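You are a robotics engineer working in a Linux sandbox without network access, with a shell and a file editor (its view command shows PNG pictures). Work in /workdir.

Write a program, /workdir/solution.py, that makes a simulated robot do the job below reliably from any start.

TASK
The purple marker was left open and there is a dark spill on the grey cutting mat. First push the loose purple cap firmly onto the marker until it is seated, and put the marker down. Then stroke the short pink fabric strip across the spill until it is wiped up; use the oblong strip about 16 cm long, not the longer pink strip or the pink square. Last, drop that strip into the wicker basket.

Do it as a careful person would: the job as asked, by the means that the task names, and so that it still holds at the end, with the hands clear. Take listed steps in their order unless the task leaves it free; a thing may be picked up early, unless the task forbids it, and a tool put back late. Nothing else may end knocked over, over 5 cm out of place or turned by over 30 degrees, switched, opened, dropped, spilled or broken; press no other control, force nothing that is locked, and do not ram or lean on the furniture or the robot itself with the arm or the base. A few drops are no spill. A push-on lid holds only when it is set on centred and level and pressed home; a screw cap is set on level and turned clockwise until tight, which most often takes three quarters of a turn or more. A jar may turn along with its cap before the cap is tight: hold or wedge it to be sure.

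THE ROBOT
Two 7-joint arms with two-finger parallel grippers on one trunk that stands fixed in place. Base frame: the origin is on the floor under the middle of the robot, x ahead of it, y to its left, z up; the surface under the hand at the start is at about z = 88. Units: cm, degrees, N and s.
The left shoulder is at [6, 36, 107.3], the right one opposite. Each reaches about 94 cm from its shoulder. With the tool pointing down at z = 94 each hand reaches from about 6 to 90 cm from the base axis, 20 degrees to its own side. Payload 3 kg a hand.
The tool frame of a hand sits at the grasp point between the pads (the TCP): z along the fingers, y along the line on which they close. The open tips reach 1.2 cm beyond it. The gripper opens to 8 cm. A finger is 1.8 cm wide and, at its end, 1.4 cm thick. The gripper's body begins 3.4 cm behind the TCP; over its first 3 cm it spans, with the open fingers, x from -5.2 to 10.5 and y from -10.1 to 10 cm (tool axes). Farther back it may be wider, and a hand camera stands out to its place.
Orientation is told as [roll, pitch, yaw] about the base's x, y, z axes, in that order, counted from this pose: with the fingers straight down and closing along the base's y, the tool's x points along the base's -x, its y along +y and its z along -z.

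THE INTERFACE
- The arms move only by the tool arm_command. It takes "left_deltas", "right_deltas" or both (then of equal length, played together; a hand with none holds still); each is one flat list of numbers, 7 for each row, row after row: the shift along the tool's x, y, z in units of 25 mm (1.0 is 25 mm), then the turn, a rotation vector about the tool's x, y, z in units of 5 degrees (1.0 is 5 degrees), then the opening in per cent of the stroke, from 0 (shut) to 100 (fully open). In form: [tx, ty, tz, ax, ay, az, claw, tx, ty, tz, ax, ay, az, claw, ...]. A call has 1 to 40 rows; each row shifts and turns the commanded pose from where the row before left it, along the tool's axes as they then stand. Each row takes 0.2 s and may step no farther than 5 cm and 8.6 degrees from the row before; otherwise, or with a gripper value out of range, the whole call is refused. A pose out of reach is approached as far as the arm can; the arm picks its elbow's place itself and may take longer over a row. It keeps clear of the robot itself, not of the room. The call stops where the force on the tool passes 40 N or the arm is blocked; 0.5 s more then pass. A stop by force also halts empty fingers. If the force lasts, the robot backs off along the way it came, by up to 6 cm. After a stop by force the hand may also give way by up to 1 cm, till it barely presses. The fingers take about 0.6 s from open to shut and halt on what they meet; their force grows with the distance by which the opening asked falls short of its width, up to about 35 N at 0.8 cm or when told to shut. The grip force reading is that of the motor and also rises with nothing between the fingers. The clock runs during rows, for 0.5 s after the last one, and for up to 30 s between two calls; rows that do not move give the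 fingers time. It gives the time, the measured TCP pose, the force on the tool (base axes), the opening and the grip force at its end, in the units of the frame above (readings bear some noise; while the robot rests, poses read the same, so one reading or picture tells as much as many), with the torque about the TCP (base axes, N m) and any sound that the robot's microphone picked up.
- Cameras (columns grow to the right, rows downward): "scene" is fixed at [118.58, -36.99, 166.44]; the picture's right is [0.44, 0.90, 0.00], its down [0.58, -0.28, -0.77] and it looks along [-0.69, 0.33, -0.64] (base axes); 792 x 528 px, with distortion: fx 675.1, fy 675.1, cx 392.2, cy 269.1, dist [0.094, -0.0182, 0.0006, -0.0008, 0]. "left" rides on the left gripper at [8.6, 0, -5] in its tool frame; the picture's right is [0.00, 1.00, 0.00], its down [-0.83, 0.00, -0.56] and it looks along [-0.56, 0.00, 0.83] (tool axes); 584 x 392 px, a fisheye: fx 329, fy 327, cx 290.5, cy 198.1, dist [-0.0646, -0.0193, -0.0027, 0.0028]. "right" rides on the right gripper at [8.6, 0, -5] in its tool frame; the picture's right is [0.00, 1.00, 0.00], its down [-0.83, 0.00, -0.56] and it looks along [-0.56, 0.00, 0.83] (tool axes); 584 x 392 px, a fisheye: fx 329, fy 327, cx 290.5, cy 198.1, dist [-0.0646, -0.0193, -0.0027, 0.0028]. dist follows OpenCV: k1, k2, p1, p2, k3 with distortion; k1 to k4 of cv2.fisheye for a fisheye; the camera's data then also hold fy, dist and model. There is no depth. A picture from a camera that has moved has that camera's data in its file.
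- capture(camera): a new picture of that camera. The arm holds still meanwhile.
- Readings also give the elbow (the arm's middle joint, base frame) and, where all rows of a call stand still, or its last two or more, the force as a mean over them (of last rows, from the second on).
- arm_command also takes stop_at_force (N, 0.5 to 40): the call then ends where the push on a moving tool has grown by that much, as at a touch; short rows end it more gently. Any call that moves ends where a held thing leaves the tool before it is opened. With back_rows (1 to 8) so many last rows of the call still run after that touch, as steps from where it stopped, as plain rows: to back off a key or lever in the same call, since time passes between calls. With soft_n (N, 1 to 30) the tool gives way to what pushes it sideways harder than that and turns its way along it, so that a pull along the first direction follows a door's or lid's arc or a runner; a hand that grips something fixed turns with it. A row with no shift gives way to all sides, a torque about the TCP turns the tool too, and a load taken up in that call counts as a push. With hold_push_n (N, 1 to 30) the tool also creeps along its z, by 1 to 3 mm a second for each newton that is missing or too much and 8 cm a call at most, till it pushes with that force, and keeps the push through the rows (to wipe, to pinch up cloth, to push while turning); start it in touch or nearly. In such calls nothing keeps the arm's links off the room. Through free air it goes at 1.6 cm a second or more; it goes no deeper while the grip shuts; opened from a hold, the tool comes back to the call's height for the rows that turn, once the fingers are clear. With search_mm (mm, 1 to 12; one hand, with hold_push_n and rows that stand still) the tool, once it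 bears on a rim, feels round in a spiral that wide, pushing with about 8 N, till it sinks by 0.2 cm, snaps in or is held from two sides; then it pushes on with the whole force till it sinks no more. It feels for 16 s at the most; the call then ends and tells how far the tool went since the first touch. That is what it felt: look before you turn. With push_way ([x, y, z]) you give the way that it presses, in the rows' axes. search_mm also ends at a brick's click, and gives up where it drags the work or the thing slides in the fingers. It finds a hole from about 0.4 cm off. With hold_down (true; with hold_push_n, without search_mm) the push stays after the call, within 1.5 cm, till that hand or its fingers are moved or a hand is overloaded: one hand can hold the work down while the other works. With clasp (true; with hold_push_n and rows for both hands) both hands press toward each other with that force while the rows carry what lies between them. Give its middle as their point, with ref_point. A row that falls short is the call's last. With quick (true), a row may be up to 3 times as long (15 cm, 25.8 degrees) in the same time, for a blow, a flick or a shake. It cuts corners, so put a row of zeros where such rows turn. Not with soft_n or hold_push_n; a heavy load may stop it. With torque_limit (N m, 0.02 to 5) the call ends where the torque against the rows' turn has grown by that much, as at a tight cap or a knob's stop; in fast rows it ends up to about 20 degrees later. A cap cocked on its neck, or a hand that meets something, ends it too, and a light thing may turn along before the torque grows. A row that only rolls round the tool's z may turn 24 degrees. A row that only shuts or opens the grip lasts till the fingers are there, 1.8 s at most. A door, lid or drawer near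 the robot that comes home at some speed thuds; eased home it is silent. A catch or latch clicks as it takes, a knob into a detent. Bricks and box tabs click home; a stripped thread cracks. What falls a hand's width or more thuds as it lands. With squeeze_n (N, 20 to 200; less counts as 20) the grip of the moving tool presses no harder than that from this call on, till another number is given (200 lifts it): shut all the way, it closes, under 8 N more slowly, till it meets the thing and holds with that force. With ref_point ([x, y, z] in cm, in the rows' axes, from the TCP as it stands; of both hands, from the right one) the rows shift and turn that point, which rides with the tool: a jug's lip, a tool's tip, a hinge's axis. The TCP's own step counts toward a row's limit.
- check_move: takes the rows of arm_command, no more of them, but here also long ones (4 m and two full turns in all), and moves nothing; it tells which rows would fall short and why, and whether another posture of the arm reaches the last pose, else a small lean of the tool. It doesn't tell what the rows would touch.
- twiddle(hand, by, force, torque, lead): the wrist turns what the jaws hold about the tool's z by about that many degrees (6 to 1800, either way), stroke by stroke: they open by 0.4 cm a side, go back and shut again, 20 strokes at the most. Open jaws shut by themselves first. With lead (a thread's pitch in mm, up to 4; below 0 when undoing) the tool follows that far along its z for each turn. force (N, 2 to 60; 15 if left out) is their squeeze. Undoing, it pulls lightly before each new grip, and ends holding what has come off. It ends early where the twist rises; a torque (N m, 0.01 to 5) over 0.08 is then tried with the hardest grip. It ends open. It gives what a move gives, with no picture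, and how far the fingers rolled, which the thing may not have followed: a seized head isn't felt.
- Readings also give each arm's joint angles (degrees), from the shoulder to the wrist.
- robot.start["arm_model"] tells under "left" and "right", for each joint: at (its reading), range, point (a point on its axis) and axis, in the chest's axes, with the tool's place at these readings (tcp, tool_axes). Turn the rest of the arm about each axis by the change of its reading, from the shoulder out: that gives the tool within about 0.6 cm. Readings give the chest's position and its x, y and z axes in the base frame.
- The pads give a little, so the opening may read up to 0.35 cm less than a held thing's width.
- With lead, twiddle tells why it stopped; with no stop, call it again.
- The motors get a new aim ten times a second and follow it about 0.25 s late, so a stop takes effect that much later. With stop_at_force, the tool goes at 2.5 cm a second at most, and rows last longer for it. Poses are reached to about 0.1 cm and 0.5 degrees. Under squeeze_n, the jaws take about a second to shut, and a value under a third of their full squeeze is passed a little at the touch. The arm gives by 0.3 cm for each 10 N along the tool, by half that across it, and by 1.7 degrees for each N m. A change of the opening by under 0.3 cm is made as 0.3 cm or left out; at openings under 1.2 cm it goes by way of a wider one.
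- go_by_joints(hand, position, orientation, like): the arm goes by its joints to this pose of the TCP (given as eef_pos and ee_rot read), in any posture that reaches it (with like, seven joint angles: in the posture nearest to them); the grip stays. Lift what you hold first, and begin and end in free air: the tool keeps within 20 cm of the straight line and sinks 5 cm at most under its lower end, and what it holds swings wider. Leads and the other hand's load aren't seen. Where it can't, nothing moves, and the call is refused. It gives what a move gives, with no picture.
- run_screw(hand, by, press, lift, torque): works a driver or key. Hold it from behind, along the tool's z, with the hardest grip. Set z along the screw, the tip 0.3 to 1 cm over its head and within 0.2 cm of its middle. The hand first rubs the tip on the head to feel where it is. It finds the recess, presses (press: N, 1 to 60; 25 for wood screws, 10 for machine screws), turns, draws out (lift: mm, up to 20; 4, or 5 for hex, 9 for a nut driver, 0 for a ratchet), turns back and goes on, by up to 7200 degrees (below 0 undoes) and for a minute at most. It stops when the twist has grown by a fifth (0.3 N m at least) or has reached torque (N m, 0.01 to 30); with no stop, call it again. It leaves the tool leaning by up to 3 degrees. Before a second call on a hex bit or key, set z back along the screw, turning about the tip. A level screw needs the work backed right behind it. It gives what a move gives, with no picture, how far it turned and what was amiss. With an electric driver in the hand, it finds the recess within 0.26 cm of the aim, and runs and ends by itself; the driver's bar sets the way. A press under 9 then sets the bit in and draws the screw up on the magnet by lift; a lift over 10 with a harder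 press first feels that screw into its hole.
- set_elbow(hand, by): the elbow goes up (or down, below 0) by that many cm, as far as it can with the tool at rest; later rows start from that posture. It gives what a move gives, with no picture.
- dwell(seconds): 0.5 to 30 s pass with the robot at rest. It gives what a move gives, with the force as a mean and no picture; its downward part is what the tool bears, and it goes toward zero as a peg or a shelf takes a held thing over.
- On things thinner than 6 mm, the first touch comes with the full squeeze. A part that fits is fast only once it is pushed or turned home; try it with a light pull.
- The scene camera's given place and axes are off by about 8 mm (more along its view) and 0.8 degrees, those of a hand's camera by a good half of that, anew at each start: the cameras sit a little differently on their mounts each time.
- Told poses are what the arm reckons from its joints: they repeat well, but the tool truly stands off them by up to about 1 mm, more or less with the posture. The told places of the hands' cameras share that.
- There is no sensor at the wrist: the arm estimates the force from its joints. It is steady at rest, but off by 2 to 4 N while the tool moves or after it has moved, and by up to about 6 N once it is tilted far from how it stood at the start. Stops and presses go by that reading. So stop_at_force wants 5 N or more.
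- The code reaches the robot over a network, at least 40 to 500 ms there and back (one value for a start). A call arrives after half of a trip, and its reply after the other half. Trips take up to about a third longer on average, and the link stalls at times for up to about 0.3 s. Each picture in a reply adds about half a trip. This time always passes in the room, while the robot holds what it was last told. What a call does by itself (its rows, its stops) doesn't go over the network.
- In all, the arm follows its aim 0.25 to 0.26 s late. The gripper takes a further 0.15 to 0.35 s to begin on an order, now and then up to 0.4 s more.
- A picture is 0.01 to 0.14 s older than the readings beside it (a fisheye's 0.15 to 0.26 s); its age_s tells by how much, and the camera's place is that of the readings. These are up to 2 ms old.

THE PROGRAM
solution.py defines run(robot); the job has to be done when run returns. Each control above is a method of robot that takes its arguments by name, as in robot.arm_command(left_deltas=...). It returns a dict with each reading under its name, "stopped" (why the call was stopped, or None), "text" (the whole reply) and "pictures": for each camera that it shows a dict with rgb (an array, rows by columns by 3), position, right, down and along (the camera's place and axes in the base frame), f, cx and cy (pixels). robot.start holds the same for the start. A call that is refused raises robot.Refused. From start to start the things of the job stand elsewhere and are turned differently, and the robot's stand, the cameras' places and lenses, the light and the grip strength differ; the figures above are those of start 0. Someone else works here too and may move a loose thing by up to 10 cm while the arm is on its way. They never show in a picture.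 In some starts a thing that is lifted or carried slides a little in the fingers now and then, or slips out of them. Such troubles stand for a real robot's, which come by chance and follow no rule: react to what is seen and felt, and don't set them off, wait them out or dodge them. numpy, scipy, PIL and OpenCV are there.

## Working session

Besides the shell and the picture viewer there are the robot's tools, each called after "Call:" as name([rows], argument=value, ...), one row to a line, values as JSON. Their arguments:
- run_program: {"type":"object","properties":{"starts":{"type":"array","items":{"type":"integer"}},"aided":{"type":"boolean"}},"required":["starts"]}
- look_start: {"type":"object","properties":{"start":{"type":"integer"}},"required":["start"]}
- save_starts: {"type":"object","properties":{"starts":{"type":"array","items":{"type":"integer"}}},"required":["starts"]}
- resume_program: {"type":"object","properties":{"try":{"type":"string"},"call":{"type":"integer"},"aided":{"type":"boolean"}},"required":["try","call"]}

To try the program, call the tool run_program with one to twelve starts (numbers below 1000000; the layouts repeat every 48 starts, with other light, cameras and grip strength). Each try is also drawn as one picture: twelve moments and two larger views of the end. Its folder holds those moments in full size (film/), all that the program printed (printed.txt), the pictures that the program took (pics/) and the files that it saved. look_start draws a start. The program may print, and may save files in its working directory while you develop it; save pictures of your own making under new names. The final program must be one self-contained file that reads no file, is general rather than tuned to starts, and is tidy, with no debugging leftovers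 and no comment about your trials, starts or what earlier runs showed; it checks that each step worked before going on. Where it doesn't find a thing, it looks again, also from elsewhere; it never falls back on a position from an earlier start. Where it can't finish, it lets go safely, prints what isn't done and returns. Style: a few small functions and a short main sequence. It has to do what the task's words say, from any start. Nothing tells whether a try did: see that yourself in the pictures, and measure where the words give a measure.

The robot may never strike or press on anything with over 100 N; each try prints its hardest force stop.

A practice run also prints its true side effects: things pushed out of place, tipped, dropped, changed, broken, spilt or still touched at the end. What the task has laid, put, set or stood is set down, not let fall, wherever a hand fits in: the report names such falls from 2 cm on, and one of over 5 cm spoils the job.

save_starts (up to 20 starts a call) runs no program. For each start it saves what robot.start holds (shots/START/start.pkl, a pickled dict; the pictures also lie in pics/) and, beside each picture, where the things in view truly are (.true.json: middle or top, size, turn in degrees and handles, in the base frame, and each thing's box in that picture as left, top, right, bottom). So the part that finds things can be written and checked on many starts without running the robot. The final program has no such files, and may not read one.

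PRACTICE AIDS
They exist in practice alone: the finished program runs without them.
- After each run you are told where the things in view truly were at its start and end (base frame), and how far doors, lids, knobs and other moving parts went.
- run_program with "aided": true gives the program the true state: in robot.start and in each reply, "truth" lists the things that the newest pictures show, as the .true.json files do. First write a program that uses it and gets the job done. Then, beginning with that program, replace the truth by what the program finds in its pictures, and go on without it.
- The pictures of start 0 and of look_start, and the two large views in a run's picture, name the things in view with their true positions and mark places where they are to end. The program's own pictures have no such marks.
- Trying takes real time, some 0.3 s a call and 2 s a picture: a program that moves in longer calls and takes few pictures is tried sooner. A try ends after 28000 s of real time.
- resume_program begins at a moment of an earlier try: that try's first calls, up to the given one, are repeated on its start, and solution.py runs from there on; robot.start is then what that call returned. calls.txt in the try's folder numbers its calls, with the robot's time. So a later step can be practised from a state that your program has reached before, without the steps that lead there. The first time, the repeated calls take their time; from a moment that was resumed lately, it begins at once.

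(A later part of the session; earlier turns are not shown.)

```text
truly, at the end (base frame, cm): purple fabric marker middle [39.4, 8.5, 88.6], turned -91.0 degrees; short pink fabric strip middle [46.5, -44.7, 89.6], its own corners [[49.4, -44.7, 88.8], [49.0, -48.9, 89.2], [47.4, -48.5, 89.1], [48.5, -38.5, 88.9]], 49% lying open; wicker basket middle [48.7, -43.8, 93.5], turned -128.0 degrees; sewing speed slider middle [71.3, -51.2, 112.6], slid to 0.0 (shut 0.0, open 4.4); thread tension dial middle [71.6, -34.8, 112.3], turned to 90.0 degrees (shut 0.0, open 180.0); backstitch key middle [72.2, -36.6, 105.5], slid to -0.0 (shut 0.0, open 0.3); start and stop key middle [72.2, -34.2, 105.5], slid to -0.0 (shut 0.0, open 0.3); green dotted scrap middle [51.9, -39.9, 88.9], its own corners [[50.2, -35.9, 88.9], [48.6, -42.7, 88.9], [53.5, -44.0, 88.9], [55.1, -37.1, 88.9]], 100% lying open; thread spool middle [79.4, -55.4, 119.8], turned -91.0 degrees; red dotted scrap middle [46.3, -48.4, 88.8], its own corners [[49.0, -44.9, 88.8], [42.3, -47.0, 88.8], [43.7, -51.8, 88.8], [50.4, -49.7, 88.8]], 100% lying open; bobbin winder shaft middle [75.9, -62.8, 117.4], turned to 0.0 degrees (shut 0.0, open 360.0); stitch length dial middle [69.2, -63.1, 103.0], turned to 60.0 degrees (shut 0.0, open 180.0); bobbin cover middle [69.7, -35.7, 95.5], slid to 0.0 (shut 0.0, open 3.4); feed dog switch middle [68.0, -46.2, 92.8], slid to 0.0 (shut 0.0, open 2.0); bobbin winder lever middle [75.8, -65.7, 118.0], slid to 0.0 (shut 0.0, open 1.2); sewing machine middle [77.3, -49.4, 105.7], turned -91.0 degrees
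truly, parts that move: thread tension dial turns from 0 (shut) to 180 (open) degrees: 90 at the start, 90 to 90 on the way, 90 at the end; thread take-up lever slides from -1 (shut) to 40 (open) mm: 0 at the start, 0 to 0 on the way, 0 at the end; start and stop key slides from 0 (shut) to 3 (open) mm: -0 at the start, -0 to -0 on the way, -0 at the end; backstitch key slides from 0 (shut) to 3 (open) mm: -0 at the start, -0 to -0 on the way, -0 at the end; needle bar slides from 0 (shut) to 30 (open) mm: 0 at the start, 0 to 0 on the way, 0 at the end; presser bar slides from 0 (shut) to 8 (open) mm: 8 at the start, 8 to 8 on the way, 8 at the end; sewing speed slider slides from 0 (shut) to 44 (open) mm: 0 at the start, 0 to 0 on the way, 0 at the end; bobbin cover slides from 0 (shut) to 34 (open) mm: 0 at the start, 0 to 0 on the way, 0 at the end
[82 t176] Done.

start 50: the program ran to its end; ended at 191 s after 96 calls; force stops 0; side effects: none; picture: runs/032_start50/film.png
truly, at the start (base frame, cm): purple fabric marker middle [42.9, 10.0, 88.5], turned -83.0 degrees; short pink fabric strip middle [79.4, 17.4, 88.3], its own corners [[75.9, 25.2, 88.3], [76.6, 9.2, 88.3], [82.9, 9.5, 88.3], [82.3, 25.5, 88.3]], 100% lying open; wicker basket middle [43.0, -40.4, 93.5], turned -169.0 degrees; thread tension dial middle [78.5, -28.5, 112.3], turned to 90.0 degrees (shut 0.0, open 180.0); thread take-up lever middle [80.1, -32.0, 114.1], slid to 0.0 (shut -0.1, open 4.0); start and stop key middle [79.0, -27.8, 105.5], slid to -0.0 (shut 0.0, open 0.3); blue star square middle [60.4, -12.1, 88.0], its own corners [[53.6, -7.6, 88.0], [56.0, -18.8, 88.0], [67.1, -16.5, 88.0], [64.8, -5.4, 88.0]], 100% lying open; backstitch key middle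 [79.3, -30.2, 105.5], slid to -0.0 (shut 0.0, open 0.3); pink flower square middle [61.6, -26.1, 88.0], its own corners [[55.9, -20.3, 88.0], [55.9, -31.7, 88.0], [67.2, -31.8, 88.0], [67.3, -20.4, 88.0]], 100% lying open; bobbin cover middle [76.8, -29.7, 95.5], slid to 0.0 (shut 0.0, open 3.4); needle bar middle [83.3, -28.9, 102.9], slid to 0.0 (shut 0.0, open 3.0); bobbin middle [73.4, -16.0, 88.6], turned -83.0 degrees; purple marker cap middle [37.3, 19.4, 89.8], turned -83.0 degrees; presser bar middle [85.0, -28.7, 102.3], slid to 0.8 (shut 0.0, open 0.8); bobbin middle [78.8, -29.4, 94.7], turned -83.0 degrees; green dotted scrap middle [47.9, -39.5, 88.8], its own corners [[49.3, -35.4, 88.8], [43.7, -39.5, 88.8], [46.5, -43.6, 88.8], [52.2, -39.5, 88.8]], 100% lying open
truly, at the end (base frame, cm): purple fabric marker middle [40.7, 9.6, 88.6], turned 96.0 degrees; short pink fabric strip middle [42.5, -41.6, 89.5], its own corners [[38.5, -38.3, 89.4], [39.0, -44.1, 88.9], [40.3, -41.2, 88.9], [42.7, -40.1, 88.8]], 42% lying open; wicker basket middle [43.0, -40.4, 93.5], turned -169.0 degrees; red dotted scrap middle [38.2, -42.3, 88.8], its own corners [[42.5, -41.4, 88.9], [36.0, -38.7, 88.8], [34.0, -43.2, 88.8], [40.4, -46.0, 88.8]], 100% lying open; green dotted scrap middle [48.0, -39.4, 88.8], its own corners [[49.2, -35.2, 88.8], [43.7, -39.6, 88.8], [46.7, -43.5, 88.8], [52.3, -39.2, 88.8]], 100% lying open; pink flower square middle [61.6, -26.1, 88.0], its own corners [[55.9, -20.3, 88.0], [55.9, -31.7, 88.0], [67.2, -31.8, 88.0], [67.3, -20.4, 88.0]], 100% lying open; blue and cream quilt unit middle [69.4, 61.1, 88.3], its own corners [[55.3, 65.0, 88.3], [56.7, 54.1, 88.3], [83.1, 57.4, 88.3], [81.7, 68.2, 88.3]], 100% lying open; clear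 quilting ruler middle [65.9, 67.4, 88.5], turned -83.0 degrees; bobbin cover middle [76.8, -29.7, 95.5], slid to 0.0 (shut 0.0, open 3.4); feed dog switch middle [76.6, -40.3, 92.8], slid to 0.0 (shut 0.0, open 2.0)
truly, parts that move: thread tension dial turns from 0 (shut) to 180 (open) degrees: 90 at the start, 90 to 90 on the way, 90 at the end; thread take-up lever slides from -1 (shut) to 40 (open) mm: 0 at the start, 0 to 0 on the way, 0 at the end; start and stop key slides from 0 (shut) to 3 (open) mm: -0 at the start, -0 to -0 on the way, -0 at the end; backstitch key slides from 0 (shut) to 3 (open) mm: -0 at the start, -0 to -0 on the way, -0 at the end; bobbin cover slides from 0 (shut) to 34 (open) mm: 0 at the start, 0 to 0 on the way, 0 at the end; needle bar slides from 0 (shut) to 30 (open) mm: 0 at the start, 0 to 0 on the way, 0 at the end; presser bar slides from 0 (shut) to 8 (open) mm: 8 at the start, 8 to 8 on the way, 8 at the end; sewing speed slider slides from 0 (shut) to 44 (open) mm: 0 at the start, 0 to 0 on the way, 0 at the end
[39 t68] Trying to cap the marker and put it down: a held thing slipped out of the fingers.
[96 t190] Done.

start 51: the program ran to its end; ended at 172 s after 84 calls; force stops 0; side effects: none; picture: runs/032_start51/film.png
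truly, at the start (base frame, cm): purple fabric marker middle [40.7, 17.1, 88.5], turned -83.0 degrees; short pink fabric strip middle [77.2, 24.4, 88.3], its own corners [[73.7, 32.3, 88.3], [74.4, 16.3, 88.3], [80.7, 16.6, 88.3], [80.1, 32.6, 88.3]], 100% lying open; wicker basket middle [52.5, -33.1, 93.5], turned 173.0 degrees; thread tension dial middle [76.3, -21.4, 112.3], turned to 90.0 degrees (shut 0.0, open 180.0); start and stop key middle [76.8, -20.7, 105.5], slid to -0.0 (shut 0.0, open 0.3); backstitch key middle [77.1, -23.1, 105.5], slid to -0.0 (shut 0.0, open 0.3); presser bar middle [82.8, -21.6, 102.3], slid to 0.8 (shut 0.0, open 0.8); bobbin cover middle [74.6, -22.6, 95.5], slid to 0.0 (shut 0.0, open 3.4); sewing speed slider middle [78.3, -37.7, 112.6], slid to 0.0 (shut 0.0, open 4.4); blue star square middle [58.2, -5.0, 88.0], its own corners [[51.4, -0.5, 88.0], [53.7, -11.7, 88.0], [64.9, -9.4, 88.0], [62.6, 1.7, 88.0]], 100% lying open; bobbin middle [76.5, -22.3, 94.7], turned -83.0 degrees; pink flower square middle [59.4, -18.9, 88.0], its own corners [[53.7, -13.2, 88.0], [53.6, -24.6, 88.0], [65.0, -24.7, 88.0], [65.0, -13.3, 88.0]], 100% lying open; bobbin middle [71.2, -8.9, 88.6], turned -83.0 degrees; presser foot middle [82.3, -21.6, 97.3], slid to -0.0 (shut 0.0, open 0.4); purple marker cap middle [35.1, 26.5, 89.8], turned -83.0 degrees; bobbin middle [75.5, -9.6, 88.6], turned -83.0 degrees
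truly, at the end (base frame, cm): purple fabric marker middle [38.4, 17.2, 88.6], turned -84.0 degrees; short pink fabric strip middle [52.1, -33.2, 89.9], its own corners [[52.0, -30.1, 90.2], [52.7, -29.1, 89.8], [51.0, -32.1, 89.0], [55.4, -31.5, 89.2]], 32% lying open; wicker basket middle [52.5, -33.1, 93.5], turned 173.0 degrees; thread tension dial middle [76.3, -21.4, 112.3], turned to 90.0 degrees (shut 0.0, open 180.0); backstitch key middle [77.1, -23.1, 105.5], slid to -0.0 (shut 0.0, open 0.3); start and stop key middle [76.8, -20.7, 105.5], slid to -0.0 (shut 0.0, open 0.3); green dotted scrap middle [57.5, -33.8, 88.8], its own corners [[60.1, -30.3, 88.8], [53.4, -32.5, 88.8], [54.9, -37.3, 88.8], [61.5, -35.1, 88.8]], 100% lying open; red dotted scrap middle [47.3, -33.6, 88.8], its own corners [[51.7, -34.1, 88.8], [46.4, -29.4, 88.8], [43.0, -33.1, 88.8], [48.3, -37.7, 88.8]], 100% lying open; thread spool middle [86.9, -40.7, 119.8], turned -83.0 degrees; bobbin cover middle [74.6, -22.6, 95.5], slid to 0.0 (shut 0.0, open 3.4); stitch length dial middle [77.9, -49.8, 103.0], turned to 60.0 degrees (shut 0.0, open 180.0); feed dog switch middle [74.3, -33.2, 92.8], slid to 0.0 (shut 0.0, open 2.0); bobbin winder shaft middle [84.4, -48.6, 117.4], turned to 0.0 degrees (shut 0.0, open 360.0); pink flower square middle [59.4, -18.9, 88.0], its own corners [[53.7, -13.2, 88.0], [53.6, -24.6, 88.0], [65.0, -24.7, 88.0], [65.0, -13.3, 88.0]], 100% lying open; presser foot lever middle [85.2, -27.9, 105.0], turned to 0.0 degrees (shut 0.0, open 50.0); bobbin middle [76.5, -22.3, 94.7], turned -83.0 degrees
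truly, parts that move: thread tension dial turns from 0 (shut) to 180 (open) degrees: 90 at the start, 90 to 90 on the way, 90 at the end; start and stop key slides from 0 (shut) to 3 (open) mm: -0 at the start, -0 to -0 on the way, -0 at the end; backstitch key slides from 0 (shut) to 3 (open) mm: -0 at the start, -0 to -0 on the way, -0 at the end; presser bar slides from 0 (shut) to 8 (open) mm: 8 at the start, 8 to 8 on the way, 8 at the end; bobbin cover slides from 0 (shut) to 34 (open) mm: 0 at the start, 0 to 0 on the way, 0 at the end; sewing speed slider slides from 0 (shut) to 44 (open) mm: 0 at the start, 0 to 0 on the way, 0 at the end; presser foot slides from 0 (shut) to 4 (open) mm: -0 at the start, -0 to -0 on the way, -0 at the end; stitch length dial turns from 0 (shut) to 180 (open) degrees: 60 at the start, 60 to 60 on the way, 60 at the end
[84 t172] Done.

start 52: the program ran to its end; ended at 162 s after 84 calls; force stops 0; side effects: none; picture: runs/032_start52/film.png
truly, at the start (base frame, cm): purple fabric marker middle [39.6, 14.5, 88.5], turned -83.0 degrees; short pink fabric strip middle [76.1, 21.8, 88.3], its own corners [[72.6, 29.6, 88.3], [73.2, 13.7, 88.3], [79.5, 13.9, 88.3], [79.0, 30.0, 88.3]], 100% lying open; wicker basket middle [51.0, -22.9, 93.5], turned 9.0 degrees; thread tension dial middle [75.1, -24.0, 112.3], turned to 90.0 degrees (shut 0.0, open 180.0); start and stop key middle [75.6, -23.3, 105.5], slid to -0.0 (shut 0.0, open 0.3); thread take-up lever middle [76.7, -27.5, 114.1], slid to 0.0 (shut -0.1, open 4.0); backstitch key middle [75.9, -25.7, 105.5], slid to -0.0 (shut 0.0, open 0.3); blue star square middle [57.0, -7.6, 88.0], its own corners [[50.2, -3.1, 88.0], [52.6, -14.3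, 88.0], [63.7, -12.0, 88.0], [61.4, -0.9, 88.0]], 100% lying open; bobbin middle [70.0, -11.5, 88.6], turned -83.0 degrees; red dotted scrap middle [55.9, -21.1, 88.9], its own corners [[51.6, -21.8, 88.9], [57.9, -24.8, 88.9], [60.2, -20.3, 88.9], [53.8, -17.3, 88.9]], 100% lying open; presser bar middle [81.6, -24.2, 102.3], slid to 0.8 (shut 0.0, open 0.8); bobbin cover middle [73.4, -25.2, 95.5], slid to 0.0 (shut 0.0, open 3.4); pink flower square middle [58.2, -21.6, 88.0], its own corners [[52.5, -15.8, 88.0], [52.4, -27.2, 88.0], [63.8, -27.3, 88.0], [63.9, -15.9, 88.0]], 100% lying open; bobbin middle [74.3, -12.2, 88.6], turned -83.0 degrees; bobbin middle [75.4, -25.0, 94.7], turned -83.0 degrees; green dotted scrap middle [46.1, -23.6, 88.8], its own corners [[44.6, -27.7, 88.8], [50.4, -23.7, 88.9], [47.6, -19.5, 88.9], [41.8, -23.5, 88.8]], 100% lying open
truly, at the end (base frame, cm): purple fabric marker middle [37.4, 14.1, 88.6], turned -84.0 degrees; short pink fabric strip middle [50.1, -23.6, 89.4], its own corners [[51.5, -18.8, 88.9], [50.6, -23.3, 88.9], [52.7, -25.4, 88.9], [53.9, -24.6, 89.3]], 41% lying open; wicker basket middle [51.0, -22.9, 93.5], turned 9.0 degrees; thread tension dial middle [75.1, -24.0, 112.3], turned to 90.0 degrees (shut 0.0, open 180.0); start and stop key middle [75.6, -23.3, 105.5], slid to -0.0 (shut 0.0, open 0.3); backstitch key middle [75.9, -25.7, 105.5], slid to -0.0 (shut 0.0, open 0.3); red dotted scrap middle [55.9, -21.0, 88.9], its own corners [[51.6, -21.7, 88.9], [57.9, -24.8, 88.9], [60.2, -20.4, 88.9], [53.9, -17.3, 88.9]], 100% lying open; green dotted scrap middle [46.1, -23.6, 88.9], its own corners [[44.5, -27.6, 88.8], [50.3, -23.7, 88.9], [47.6, -19.5, 88.9], [41.8, -23.4, 88.8]], 100% lying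 open; pink flower square middle [58.2, -21.6, 88.0], its own corners [[52.5, -15.8, 88.0], [52.4, -27.2, 88.0], [63.8, -27.3, 88.0], [63.9, -15.9, 88.0]], 100% lying open; bobbin cover middle [73.4, -25.2, 95.5], slid to 0.0 (shut 0.0, open 3.4); bobbin middle [75.4, -25.0, 94.7], turned -83.0 degrees; blue star square middle [57.0, -7.6, 88.0], its own corners [[50.2, -3.1, 88.0], [52.6, -14.3, 88.0], [63.7, -12.0, 88.0], [61.4, -0.9, 88.0]], 100% lying open; presser foot middle [81.1, -24.3, 97.3], slid to -0.0 (shut 0.0, open 0.4); feed dogs middle [80.4, -24.4, 95.5], slid to 0.0 (shut 0.0, open 0.3); bobbin middle [70.0, -11.5, 88.6], turned -83.0 degrees; thread spool middle [85.6, -43.4, 119.8], turned -83.0 degrees
truly, parts that move: thread tension dial turns from 0 (shut) to 180 (open) degrees: 90 at the start, 90 to 90 on the way, 90 at the end; start and stop key slides from 0 (shut) to 3 (open) mm: -0 at the start, -0 to -0 on the way, -0 at the end; thread take-up lever slides from -1 (shut) to 40 (open) mm: 0 at the start, 0 to 0 on the way, 0 at the end; backstitch key slides from 0 (shut) to 3 (open) mm: -0 at the start, -0 to -0 on the way, -0 at the end; presser bar slides from 0 (shut) to 8 (open) mm: 8 at the start, 8 to 8 on the way, 8 at the end; bobbin cover slides from 0 (shut) to 34 (open) mm: 0 at the start, 0 to 0 on the way, 0 at the end; sewing speed slider slides from 0 (shut) to 44 (open) mm: 0 at the start, 0 to 0 on the way, 0 at the end; stitch length dial turns from 0 (shut) to 180 (open) degrees: 60 at the start, 60 to 60 on the way, 60 at the end
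[84 t162] Done.

start 53: the program ran to its end; ended at 198 s after 103 calls; force stops 0; side effects: none; picture: runs/032_start53/film.png
truly, at the start (base frame, cm): purple fabric marker middle [38.8, 9.5, 88.5], turned -85.0 degrees; short pink fabric strip middle [75.5, 16.0, 88.3], its own corners [[72.2, 23.9, 88.3], [72.4, 7.9, 88.3], [78.7, 8.1, 88.3], [78.5, 24.1, 88.3]], 100% lying open; wicker basket middle [43.1, -17.6, 93.5], turned -125.0 degrees; thread tension dial middle [73.4, -29.8, 112.3], turned to 90.0 degrees (shut 0.0, open 180.0); green dotted scrap middle [46.0, -13.6, 88.9], its own corners [[44.1, -9.7, 88.9], [43.0, -16.6, 88.9], [47.9, -17.5, 88.9], [49.0, -10.6, 88.9]], 100% lying open; thread take-up lever middle [74.9, -33.3, 114.1], slid to 0.0 (shut -0.1, open 4.0); start and stop key middle [73.9, -29.1, 105.5], slid to -0.0 (shut 0.0, open 0.3); blue star square middle [55.7, -12.9, 88.0], its own corners [[49.0, -8.3, 88.0], [51.1, -19.5, 88.0], [62.3, -17.6, 88.0], [60.2, -6.4, 88.0]], 100% lying open; backstitch key middle [74.2, -31.5, 105.5], slid to -0.0 (shut 0.0, open 0.3); red dotted scrap middle [41.1, -22.4, 88.8], its own corners [[43.5, -18.8, 88.9], [37.0, -21.3, 88.8], [38.6, -26.0, 88.8], [45.2, -23.5, 88.9]], 100% lying open
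truly, at the end (base frame, cm): purple fabric marker middle [36.3, 10.9, 88.6], turned -85.0 degrees; short pink fabric strip middle [43.2, -15.6, 89.3], its own corners [[41.0, -8.9, 88.9], [42.9, -18.6, 88.9], [45.7, -20.9, 89.4], [44.0, -9.4, 88.9]], 64% lying open; wicker basket middle [43.1, -17.6, 93.5], turned -125.0 degrees; green dotted scrap middle [46.0, -13.6, 88.9], its own corners [[44.1, -9.6, 88.9], [43.0, -16.6, 88.9], [47.9, -17.5, 88.9], [49.1, -10.6, 88.9]], 100% lying open; red dotted scrap middle [41.1, -22.4, 88.8], its own corners [[43.6, -18.9, 88.9], [37.0, -21.2, 88.8], [38.6, -26.0, 88.8], [45.2, -23.6, 88.9]], 100% lying open; thread tension dial middle [73.4, -29.8, 112.3], turned to 90.0 degrees (shut 0.0, open 180.0); blue star square middle [55.7, -12.9, 88.0], its own corners [[49.0, -8.3, 88.0], [51.1, -19.5, 88.0], [62.3, -17.6, 88.0], [60.2, -6.4, 88.0]], 100% lying open; thread take-up lever middle [74.9, -33.3, 114.1], slid to 0.0 (shut -0.1, open 4.0); start and stop key middle [73.9, -29.1, 105.5], slid to -0.0 (shut 0.0, open 0.3); pink flower square middle [56.5, -26.9, 88.0], its own corners [[51.0, -21.0, 88.0], [50.7, -32.4, 88.0], [62.0, -32.8, 88.0], [62.4, -21.4, 88.0]], 100% lying open; backstitch key middle [74.2, -31.5, 105.5], slid to -0.0 (shut 0.0, open 0.3); blue and cream quilt unit middle [66.5, 60.0, 88.3], its own corners [[52.5, 64.2, 88.3], [53.7, 53.3, 88.3], [80.1, 55.9, 88.3], [79.0, 66.7, 88.3]], 100% lying open; clear quilting ruler middle [63.2, 66.4, 88.5], turned -85.0 degrees; bobbin cover middle [71.7, -30.9, 95.5], slid to 0.0 (shut 0.0, open 3.4); bobbin middle [68.6, -17.2, 88.6], turned -84.0 degrees; needle bar middle [78.2, -30.4, 102.9], slid to 0.0 (shut 0.0, open 3.0)
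truly, parts that move: thread tension dial turns from 0 (shut) to 180 (open) degrees: 90 at the start, 90 to 90 on the way, 90 at the end; thread take-up lever slides from -1 (shut) to 40 (open) mm: 0 at the start, 0 to 0 on the way, 0 at the end; start and stop key slides from 0 (shut) to 3 (open) mm: -0 at the start, -0 to -0 on the way, -0 at the end; backstitch key slides from 0 (shut) to 3 (open) mm: -0 at the start, -0 to -0 on the way, -0 at the end; sewing speed slider slides from 0 (shut) to 44 (open) mm: 0 at the start, 0 to 0 on the way, 0 at the end; stitch length dial turns from 0 (shut) to 180 (open) degrees: 60 at the start, 60 to 60 on the way, 60 at the end; bobbin winder shaft turns from 0 (shut) to 360 (open) degrees: 0 at the start, 0 to 0 on the way, 0 at the end; bobbin winder lever slides from 0 (shut) to 12 (open) mm: 0 at the start, 0 to 0 on the way, 0 at the end
[26 t35] Trying to cap the marker and put it down: it is not between the fingers.
[103 t198] Done.

start 54: the program ran to its end; ended at 198 s after 99 calls; force stops 0; side effects: none; picture: runs/032_start54/film.png
truly, at the start (base frame, cm): purple fabric marker middle [43.0, 13.3, 88.5], turned -84.0 degrees; short pink fabric strip middle [79.6, 20.0, 88.3], its own corners [[76.3, 27.9, 88.3], [76.6, 11.9, 88.3], [82.9, 12.0, 88.3], [82.6, 28.1, 88.3]], 100% lying open; wicker basket middle [43.3, -28.2, 93.5], turned 177.0 degrees; thread tension dial middle [77.8, -25.8, 112.3], turned to 90.0 degrees (shut 0.0, open 180.0); thread take-up lever middle [79.3, -29.4, 114.1], slid to 0.0 (shut -0.1, open 4.0); start and stop key middle [78.3, -25.2, 105.5], slid to -0.0 (shut 0.0, open 0.3); purple marker cap middle [37.6, 22.9, 89.8], turned -84.0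 degrees; backstitch key middle [78.5, -27.5, 105.5], slid to -0.0 (shut 0.0, open 0.3); needle bar middle [82.6, -26.4, 102.9], slid to 0.0 (shut 0.0, open 3.0); sewing speed slider middle [79.4, -42.1, 112.6], slid to 0.0 (shut 0.0, open 4.4); presser bar middle [84.3, -26.2, 102.3], slid to 0.8 (shut 0.0, open 0.8); bobbin cover middle [76.0, -27.0, 95.5], slid to 0.0 (shut 0.0, open 3.4); blue star square middle [60.0, -9.1, 88.0], its own corners [[53.3, -4.5, 88.0], [55.4, -15.7, 88.0], [66.6, -13.7, 88.0], [64.5, -2.5, 88.0]], 100% lying open; pink flower square middle [60.9, -23.1, 88.0], its own corners [[55.3, -17.2, 88.0], [55.1, -28.6, 88.0], [66.4, -28.9, 88.0], [66.7, -17.5, 88.0]], 100% lying open; green dotted scrap middle [48.3, -28.6, 88.9], its own corners [[50.6, -25.0, 88.9], [44.1, -27.6, 88.8], [45.9, -32.2, 88.9], [52.4, -29.6, 88.9]], 100% lying open; bobbin middle [78.0, -26.8, 94.7], turned -84.0 degrees
truly, at the end (base frame, cm): purple fabric marker middle [40.8, 13.1, 88.6], turned -85.0 degrees; short pink fabric strip middle [41.9, -28.2, 89.5], its own corners [[43.0, -24.3, 89.3], [40.0, -26.0, 88.8], [42.8, -27.7, 88.8], [45.2, -30.1, 88.9]], 33% lying open; wicker basket middle [43.3, -28.2, 93.5], turned 177.0 degrees; green dotted scrap middle [48.3, -28.6, 88.9], its own corners [[50.6, -25.0, 88.9], [44.1, -27.6, 88.8], [45.9, -32.2, 88.8], [52.4, -29.6, 88.9]], 100% lying open; red dotted scrap middle [38.2, -29.0, 88.8], its own corners [[42.5, -29.2, 88.8], [37.0, -24.9, 88.8], [33.8, -28.7, 88.8], [39.3, -33.1, 88.8]], 100% lying open; thread tension dial middle [77.8, -25.8, 112.3], turned to 90.0 degrees (shut 0.0, open 180.0); pink flower square middle [60.9, -23.1, 88.0], its own corners [[55.3, -17.2, 88.0], [55.1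, -28.6, 88.0], [66.4, -28.9, 88.0], [66.7, -17.5, 88.0]], 100% lying open; bobbin cover middle [76.0, -27.0, 95.5], slid to 0.0 (shut 0.0, open 3.4); blue star square middle [60.0, -9.1, 88.0], its own corners [[53.3, -4.5, 88.0], [55.4, -15.7, 88.0], [66.6, -13.7, 88.0], [64.5, -2.5, 88.0]], 100% lying open; bobbin middle [78.0, -26.8, 94.7], turned -84.0 degrees; blue and cream quilt unit middle [70.5, 63.9, 88.3], its own corners [[56.4, 68.1, 88.3], [57.6, 57.2, 88.3], [84.1, 59.9, 88.3], [82.9, 70.7, 88.3]], 100% lying open; feed dog switch middle [75.6, -37.6, 92.8], slid to 0.0 (shut 0.0, open 2.0); clear quilting ruler middle [67.1, 70.3, 88.5], turned -84.0 degrees
truly, parts that move: thread tension dial turns from 0 (shut) to 180 (open) degrees: 90 at the start, 90 to 90 on the way, 90 at the end; thread take-up lever slides from -1 (shut) to 40 (open) mm: 0 at the start, 0 to 0 on the way, 0 at the end; start and stop key slides from 0 (shut) to 3 (open) mm: -0 at the start, -0 to -0 on the way, -0 at the end; backstitch key slides from 0 (shut) to 3 (open) mm: -0 at the start, -0 to -0 on the way, -0 at the end; needle bar slides from 0 (shut) to 30 (open) mm: 0 at the start, 0 to 0 on the way, 0 at the end; sewing speed slider slides from 0 (shut) to 44 (open) mm: 0 at the start, 0 to 0 on the way, 0 at the end; presser bar slides from 0 (shut) to 8 (open) mm: 8 at the start, 8 to 8 on the way, 8 at the end; bobbin cover slides from 0 (shut) to 34 (open) mm: 0 at the start, 0 to 0 on the way, 0 at the end
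[24 t32] Trying to cap the marker and put it down: it is not between the fingers.
[99 t198] Done.

start 55: the program ran to its end; ended at 185 s after 82 calls; force stops 0; side effects: none; picture: runs/032_start55/film.png
truly, at the start (base frame, cm): purple fabric marker middle [44.7, 8.4, 88.5], turned -95.0 degrees; short pink fabric strip middle [82.0, 8.2, 88.3], its own corners [[80.1, 16.6, 88.3], [77.5, 0.8, 88.3], [83.7, -0.2, 88.3], [86.4, 15.7, 88.3]], 100% lying open; wicker basket middle [50.6, -21.2, 93.5], turned 107.0 degrees; thread tension dial middle [71.7, -36.4, 112.3], turned to 90.0 degrees (shut 0.0, open 180.0); thread take-up lever middle [72.6, -40.2, 114.1], slid to 0.0 (shut -0.1, open 4.0); start and stop key middle [72.4, -35.9, 105.5], slid to -0.0 (shut 0.0, open 0.3); backstitch key middle [72.2, -38.3, 105.5], slid to -0.0 (shut 0.0, open 0.3); needle bar middle [76.4, -37.9, 102.9], slid to 0.0 (shut 0.0, open 3.0); blue star square middle [57.3, -16.7, 88.0], its own corners [[51.6, -11.0, 88.0], [51.6, -22.4, 88.0], [63.0, -22.4, 88.0], [63.0, -11.0, 88.0]], 100% lying open; red dotted scrap middle [48.1, -16.7, 88.9], its own corners [[49.4, -20.8, 88.9], [51.6, -14.2, 88.9], [46.9, -12.5, 88.9], [44.7, -19.2, 88.8]], 100% lying open; green dotted scrap middle [51.9, -26.0, 88.9], its own corners [[56.2, -27.0, 88.9], [51.5, -21.8, 88.9], [47.7, -25.0, 88.9], [52.4, -30.3, 88.9]], 100% lying open; presser bar middle [78.1, -38.0, 102.3], slid to 0.8 (shut 0.0, open 0.8); purple marker cap middle [41.2, 18.8, 89.8], turned -95.0 degrees; bobbin cover middle [69.8, -37.3, 95.5], slid to 0.0 (shut 0.0, open 3.4); bobbin middle [69.3, -23.2, 88.6], turned -95.0 degrees; pink flower square middle [55.7, -30.6, 88.0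], its own corners [[51.3, -23.8, 88.0], [48.9, -35.0, 88.0], [60.0, -37.4, 88.0], [62.4, -26.3, 88.0]], 100% lying open
truly, at the end (base frame, cm): purple fabric marker middle [42.6, 8.5, 88.6], turned -94.0 degrees; short pink fabric strip middle [49.5, -21.2, 89.6], its own corners [[45.2, -18.4, 88.9], [48.4, -23.0, 88.9], [48.7, -20.9, 89.0], [50.7, -21.0, 89.0]], 39% lying open; wicker basket middle [50.6, -21.2, 93.5], turned 107.0 degrees; thread tension dial middle [71.7, -36.4, 112.3], turned to 90.0 degrees (shut 0.0, open 180.0); thread take-up lever middle [72.6, -40.2, 114.1], slid to 0.0 (shut -0.1, open 4.0); start and stop key middle [72.4, -35.9, 105.5], slid to -0.0 (shut 0.0, open 0.3); backstitch key middle [72.2, -38.3, 105.5], slid to -0.0 (shut 0.0, open 0.3); green dotted scrap middle [51.9, -26.0, 88.9], its own corners [[56.2, -27.0, 88.9], [51.5, -21.8, 88.9], [47.7, -25.1, 88.9], [52.4, -30.3, 88.9]], 100% lying open; red dotted scrap middle [48.1, -16.7, 88.9], its own corners [[49.4, -20.8, 88.9], [51.6, -14.2, 88.9], [46.9, -12.5, 88.9], [44.7, -19.2, 88.8]], 100% lying open; blue star square middle [57.3, -16.7, 88.0], its own corners [[51.6, -11.0, 88.0], [51.6, -22.4, 88.0], [63.0, -22.4, 88.0], [63.0, -11.0, 88.0]], 100% lying open; pink flower square middle [55.7, -30.6, 88.0], its own corners [[51.3, -23.8, 88.0], [48.9, -35.0, 88.0], [60.0, -37.4, 88.0], [62.4, -26.3, 88.0]], 100% lying open; bobbin cover middle [69.8, -37.3, 95.5], slid to 0.0 (shut 0.0, open 3.4); bobbin middle [71.8, -37.5, 94.7], turned -95.0 degrees; bobbin middle [69.3, -23.2, 88.6], turned -95.0 degrees; sewing speed slider middle [70.4, -52.8, 112.6], slid to 0.0 (shut 0.0, open 4.4); presser foot middle [77.5, -37.9, 97.3], slid to -0.0 (shut 0.0, open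 0.4)
truly, parts that move: thread tension dial turns from 0 (shut) to 180 (open) degrees: 90 at the start, 90 to 90 on the way, 90 at the end; thread take-up lever slides from -1 (shut) to 40 (open) mm: 0 at the start, 0 to 0 on the way, 0 at the end; start and stop key slides from 0 (shut) to 3 (open) mm: -0 at the start, -0 to -0 on the way, -0 at the end; backstitch key slides from 0 (shut) to 3 (open) mm: -0 at the start, -0 to -0 on the way, -0 at the end; needle bar slides from 0 (shut) to 30 (open) mm: 0 at the start, 0 to 0 on the way, 0 at the end; presser bar slides from 0 (shut) to 8 (open) mm: 8 at the start, 8 to 8 on the way, 8 at the end; bobbin cover slides from 0 (shut) to 34 (open) mm: 0 at the start, 0 to 0 on the way, 0 at the end; sewing speed slider slides from 0 (shut) to 44 (open) mm: 0 at the start, 0 to 0 on the way, 0 at the end
[82 t184] Done.

start 56: the program ran to its end; ended at 195 s after 84 calls; force stops 0; side effects: none; picture: runs/032_start56/film.png
truly, at the start (base frame, cm): purple fabric marker middle [42.7, 8.5, 88.5], turned -93.0 degrees; short pink fabric strip middle [80.0, 9.3, 88.3], its own corners [[77.9, 17.6, 88.3], [75.7, 1.7, 88.3], [82.0, 0.9, 88.3], [84.3, 16.8, 88.3]], 100% lying open; wicker basket middle [41.8, -39.3, 93.5], turned 175.0 degrees; thread tension dial middle [70.9, -35.7, 112.3], turned to 90.0 degrees (shut 0.0, open 180.0); start and stop key middle [71.6, -35.1, 105.5], slid to -0.0 (shut 0.0, open 0.3); thread take-up lever middle [71.9, -39.4, 114.1], slid to 0.0 (shut -0.1, open 4.0); blue star square middle [56.0, -16.3, 88.0], its own corners [[50.2, -10.7, 88.0], [50.5, -22.1, 88.0], [61.9, -21.9, 88.0], [61.5, -10.5, 88.0]], 100% lying open; backstitch key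 middle [71.4, -37.5, 105.5], slid to -0.0 (shut 0.0, open 0.3); pink flower square middle [54.7, -30.3, 88.0], its own corners [[50.1, -23.6, 88.0], [48.1, -34.8, 88.0], [59.3, -36.9, 88.0], [61.3, -25.7, 88.0]], 100% lying open; bobbin middle [68.1, -22.5, 88.6], turned -93.0 degrees; needle bar middle [75.6, -37.0, 102.9], slid to 0.0 (shut 0.0, open 3.0); bobbin cover middle [69.1, -36.6, 95.5], slid to 0.0 (shut 0.0, open 3.4); purple marker cap middle [38.9, 18.7, 89.8], turned -93.0 degrees; presser bar middle [77.3, -37.0, 102.3], slid to 0.8 (shut 0.0, open 0.8); bobbin middle [72.3, -23.9, 88.6], turned -93.0 degrees; bobbin middle [71.0, -36.7, 94.7], turned -93.0 degrees
truly, at the end (base frame, cm): purple fabric marker middle [40.5, 8.5, 88.6], turned -93.0 degrees; short pink fabric strip middle [43.2, -39.0, 89.5], its own corners [[38.8, -37.4, 89.9], [39.5, -40.1, 88.9], [42.9, -39.6, 89.3], [43.9, -35.7, 88.9]], 35% lying open; wicker basket middle [41.8, -39.3, 93.5], turned 175.0 degrees; green dotted scrap middle [46.8, -39.9, 88.9], its own corners [[49.3, -36.3, 88.9], [42.7, -38.7, 88.8], [44.3, -43.4, 88.8], [50.9, -41.0, 88.9]], 100% lying open; red dotted scrap middle [36.8, -40.0, 88.8], its own corners [[41.1, -40.5, 88.8], [36.0, -35.8, 88.9], [32.5, -39.4, 88.8], [37.6, -44.1, 88.8]], 100% lying open; pink flower square middle [54.7, -30.3, 88.0], its own corners [[50.1, -23.6, 88.0], [48.1, -34.8, 88.0], [59.3, -36.9, 88.0], [61.3, -25.7, 88.0]], 100% lying open; bobbin cover middle [69.1, -36.6, 95.5], slid to 0.0 (shut 0.0, open 3.4); feed dog switch middle [66.9, -46.9, 92.8], slid to 0.0 (shut 0.0, open 2.0); bobbin middle [71.0, -36.7, 94.7], turned -93.0 degrees; stitch length dial middle [67.5, -63.9, 103.0], turned to 60.0 degrees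 (shut 0.0, open 180.0); sewing machine middle [76.1, -50.5, 105.7], turned -93.0 degrees; presser foot middle [76.8, -37.0, 97.3], slid to -0.0 (shut 0.0, open 0.4); blue star square middle [56.0, -16.3, 88.0], its own corners [[50.2, -10.7, 88.0], [50.5, -22.1, 88.0], [61.9, -21.9, 88.0], [61.5, -10.5, 88.0]], 100% lying open; feed dogs middle [76.1, -36.9, 95.5], slid to 0.0 (shut 0.0, open 0.3); bobbin middle [68.1, -22.5, 88.6], turned -93.0 degrees
truly, parts that move: thread tension dial turns from 0 (shut) to 180 (open) degrees: 90 at the start, 90 to 90 on the way, 90 at the end; start and stop key slides from 0 (shut) to 3 (open) mm: -0 at the start, -0 to -0 on the way, -0 at the end; thread take-up lever slides from -1 (shut) to 40 (open) mm: 0 at the start, 0 to 0 on the way, 0 at the end; backstitch key slides from 0 (shut) to 3 (open) mm: -0 at the start, -0 to -0 on the way, -0 at the end; needle bar slides from 0 (shut) to 30 (open) mm: 0 at the start, 0 to 0 on the way, 0 at the end; bobbin cover slides from 0 (shut) to 34 (open) mm: 0 at the start, 0 to 0 on the way, 0 at the end; presser bar slides from 0 (shut) to 8 (open) mm: 8 at the start, 8 to 8 on the way, 8 at the end; sewing speed slider slides from 0 (shut) to 44 (open) mm: 0 at the start, 0 to 0 on the way, 0 at the end
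[84 t194] Done.

start 57: the program ran to its end; ended at 180 s after 99 calls; force stops 0; side effects: none; picture: runs/032_start57/film.png
truly, at the start (base frame, cm): purple fabric marker middle [40.0, 7.8, 88.5], turned -85.0 degrees; short pink fabric strip middle [76.7, 14.0, 88.3], its own corners [[73.5, 21.9, 88.3], [73.6, 5.9, 88.3], [79.9, 6.0, 88.3], [79.8, 22.1, 88.3]], 100% lying open; wicker basket middle [46.4, -43.5, 93.5], turned 113.0 degrees; thread tension dial middle [74.3, -31.8, 112.3], turned to 90.0 degrees (shut 0.0, open 180.0); thread take-up lever middle [75.8, -35.3, 114.1], slid to 0.0 (shut -0.1, open 4.0); start and stop key middle [74.8, -31.1, 105.5], slid to -0.0 (shut 0.0, open 0.3); backstitch key middle [75.0, -33.5, 105.5], slid to -0.0 (shut 0.0, open 0.3); sewing speed slider middle [75.8, -48.1, 112.6], slid to 0.0 (shut 0.0, open 4.4); presser bar middle [80.8, -32.2, 102.3], slid to 0.8 (shut 0.0, open 0.8); bobbin cover middle [72.6, -32.9, 95.5], slid to 0.0 (shut 0.0, open 3.4); thread spool middle [84.2, -51.5, 119.8], turned -85.0 degrees; bobbin middle [74.5, -32.7, 94.7], turned -85.0 degrees; presser foot middle [80.3, -32.2, 97.3], slid to -0.0 (shut 0.0, open 0.4); pink flower square middle [57.5, -28.8, 88.0], its own corners [[52.0, -22.9, 88.0], [51.6, -34.2, 88.0], [62.9, -34.7, 88.0], [63.3, -23.4, 88.0]], 100% lying open; sewing machine middle [81.5, -45.7, 105.7], turned -85.0 degrees; bobbin middle [69.6, -19.1, 88.6], turned -85.0 degrees
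truly, at the end (base frame, cm): purple fabric marker middle [37.9, 7.5, 88.6], turned -85.0 degrees; short pink fabric strip middle [45.7, -45.2, 89.5], its own corners [[42.6, -42.5, 88.9], [41.6, -45.5, 88.8], [44.0, -51.0, 88.8], [48.2, -44.0, 88.9]], 51% lying open; wicker basket middle [46.4, -43.5, 93.5], turned 113.0 degrees; sewing speed slider middle [75.8, -48.1, 112.6], slid to 0.0 (shut 0.0, open 4.4); thread tension dial middle [74.3, -31.8, 112.3], turned to 90.0 degrees (shut 0.0, open 180.0); green dotted scrap middle [48.3, -48.1, 88.8], its own corners [[52.6, -48.6, 88.8], [47.3, -44.0, 88.9], [44.0, -47.7, 88.8], [49.3, -52.3, 88.8]], 100% lying open; red dotted scrap middle [43.4, -39.3, 88.8], its own corners [[45.2, -43.2, 88.8], [46.6, -36.4, 88.8], [41.7, -35.3, 88.8], [40.3, -42.2, 88.8]], 100% lying open; stitch length dial middle [75.0, -60.2, 103.0], turned to 60.0 degrees (shut 0.0, open 180.0); pink flower square middle [57.5, -28.8, 88.0], its own corners [[52.0, -22.9, 88.0], [51.6, -34.2, 88.0], [62.9, -34.7, 88.0], [63.3, -23.4, 88.0]], 100% lying open; feed dog switch middle [72.0, -43.5, 92.8], slid to 0.0 (shut 0.0, open 2.0); bobbin cover middle [72.6, -32.9, 95.5], slid to 0.0 (shut 0.0, open 3.4); thread spool middle [84.2, -51.5, 119.8], turned -85.0 degrees; needle bar middle [79.1, -32.4, 102.9], slid to 0.0 (shut 0.0, open 3.0); bobbin middle [74.5, -32.7, 94.7], turned -85.0 degrees; sewing machine middle [81.5, -45.7, 105.7], turned -85.0 degrees; blue and cream quilt unit middle [68.1, 58.1, 88.3], its own corners [[54.1, 62.4, 88.3], [55.2, 51.5, 88.3], [81.6, 53.9, 88.3], [80.6, 64.7, 88.3]], 100% lying open
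truly, parts that move: thread tension dial turns from 0 (shut) to 180 (open) degrees: 90 at the start, 90 to 90 on the way, 90 at the end; thread take-up lever slides from -1 (shut) to 40 (open) mm: 0 at the start, 0 to 0 on the way, 0 at the end; start and stop key slides from 0 (shut) to 3 (open) mm: -0 at the start, -0 to -0 on the way, -0 at the end; backstitch key slides from 0 (shut) to 3 (open) mm: -0 at the start, -0 to -0 on the way, -0 at the end; sewing speed slider slides from 0 (shut) to 44 (open) mm: 0 at the start, 0 to 0 on the way, 0 at the end; presser bar slides from 0 (shut) to 8 (open) mm: 8 at the start, 8 to 8 on the way, 8 at the end; bobbin cover slides from 0 (shut) to 34 (open) mm: 0 at the start, 0 to 0 on the way, 0 at the end; presser foot slides from 0 (shut) to 4 (open) mm: -0 at the start, -0 to -0 on the way, -0 at the end
[24 t32] Trying to cap the marker and put it down: it is not between the fingers.
[99 t180] Done.

start 58: the program ran to its end; ended at 301 s after 137 calls; force stops 0; side effects: none; picture: runs/032_start58/film.png
truly, at the start (base frame, cm): purple fabric marker middle [43.2, 6.2, 88.5], turned -92.0 degrees; short pink fabric strip middle [80.4, 8.0, 88.3], its own corners [[78.1, 16.2, 88.3], [76.3, 0.4, 88.3], [82.6, -0.3, 88.3], [84.4, 15.7, 88.3]], 100% lying open; wicker basket middle [40.3, -15.3, 93.5], turned -19.0 degrees; red dotted scrap middle [45.4, -16.0, 88.9], its own corners [[41.3, -14.6, 88.8], [45.4, -20.3, 88.9], [49.5, -17.5, 88.9], [45.4, -11.8, 88.9]], 100% lying open; green dotted scrap middle [35.6, -13.6, 88.8], its own corners [[32.3, -16.5, 88.8], [39.3, -15.7, 88.8], [38.9, -10.8, 88.8], [31.9, -11.5, 88.8]], 100% lying open; blue star square middle [57.1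, -18.3, 88.0], its own corners [[51.1, -12.8, 88.0], [51.8, -24.2, 88.0], [63.1, -23.7, 88.0], [62.5, -12.3, 88.0]], 100% lying open; start and stop key middle [73.2, -36.6, 105.5], slid to -0.0 (shut 0.0, open 0.3); backstitch key middle [73.1, -39.0, 105.5], slid to -0.0 (shut 0.0, open 0.3); pink flower square middle [56.2, -32.2, 88.0], its own corners [[51.5, -25.7, 88.0], [49.7, -36.9, 88.0], [61.0, -38.8, 88.0], [62.7, -27.5, 88.0]], 100% lying open; bobbin middle [69.4, -24.1, 88.6], turned -92.0 degrees; purple marker cap middle [39.1, 16.3, 89.8], turned -92.0 degrees; bobbin cover middle [70.7, -38.1, 95.5], slid to 0.0 (shut 0.0, open 3.4); needle bar middle [77.3, -38.4, 102.9], slid to 0.0 (shut 0.0, open 3.0)
truly, at the end (base frame, cm): purple fabric marker middle [41.0, 10.0, 88.6], turned -92.0 degrees; short pink fabric strip middle [40.5, -15.9, 89.4], its own corners [[37.0, -11.0, 90.4], [38.7, -21.4, 89.6], [39.4, -20.9, 88.8], [38.4, -13.4, 88.9]], 51% lying open; wicker basket middle [40.3, -15.3, 93.5], turned -19.0 degrees; red dotted scrap middle [45.4, -16.0, 88.9], its own corners [[41.3, -14.6, 88.8], [45.4, -20.3, 88.9], [49.5, -17.5, 88.9], [45.4, -11.8, 88.9]], 100% lying open; green dotted scrap middle [35.6, -13.6, 88.8], its own corners [[32.3, -16.5, 88.8], [39.3, -15.7, 88.8], [38.9, -10.7, 88.8], [31.9, -11.5, 88.8]], 100% lying open; blue star square middle [57.1, -18.3, 88.0], its own corners [[51.1, -12.8, 88.0], [51.8, -24.2, 88.0], [63.1, -23.7, 88.0], [62.5, -12.3, 88.0]], 100% lying open; pink flower square middle [56.2, -32.2, 88.0], its own corners [[51.5, -25.7, 88.0], [49.7, -36.9, 88.0], [61.0, -38.8, 88.0], [62.7, -27.5, 88.0]], 100% lying open; purple marker cap middle [46.6, 9.8, 88.6], turned 97.0 degrees; bobbin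 middle [69.4, -24.1, 88.6], turned -92.0 degrees; clear quilting ruler middle [74.5, 59.5, 88.5], turned -92.0 degrees
truly, parts that move: start and stop key slides from 0 (shut) to 3 (open) mm: -0 at the start, -0 to -0 on the way, -0 at the end; backstitch key slides from 0 (shut) to 3 (open) mm: -0 at the start, -0 to -0 on the way, -0 at the end; bobbin cover slides from 0 (shut) to 34 (open) mm: 0 at the start, 0 to 0 on the way, 0 at the end; needle bar slides from 0 (shut) to 30 (open) mm: 0 at the start, 0 to 0 on the way, 0 at the end; sewing speed slider slides from 0 (shut) to 44 (open) mm: 0 at the start, 0 to 0 on the way, 0 at the end; stitch length dial turns from 0 (shut) to 180 (open) degrees: 60 at the start, 60 to 60 on the way, 60 at the end; bobbin winder shaft turns from 0 (shut) to 360 (open) degrees: 0 at the start, 0 to 0 on the way, 0 at the end; bobbin winder lever slides from 0 (shut) to 12 (open) mm: 0 at the start, 0 to 0 on the way, 0 at the end
[24 t50] Trying to cap the marker and put it down: it lay where the hand could not take it.
[54 t110] Trying to cap the marker and put it down: cap and marker do not both sit well in the fingers.
[137 t300] Done.
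```

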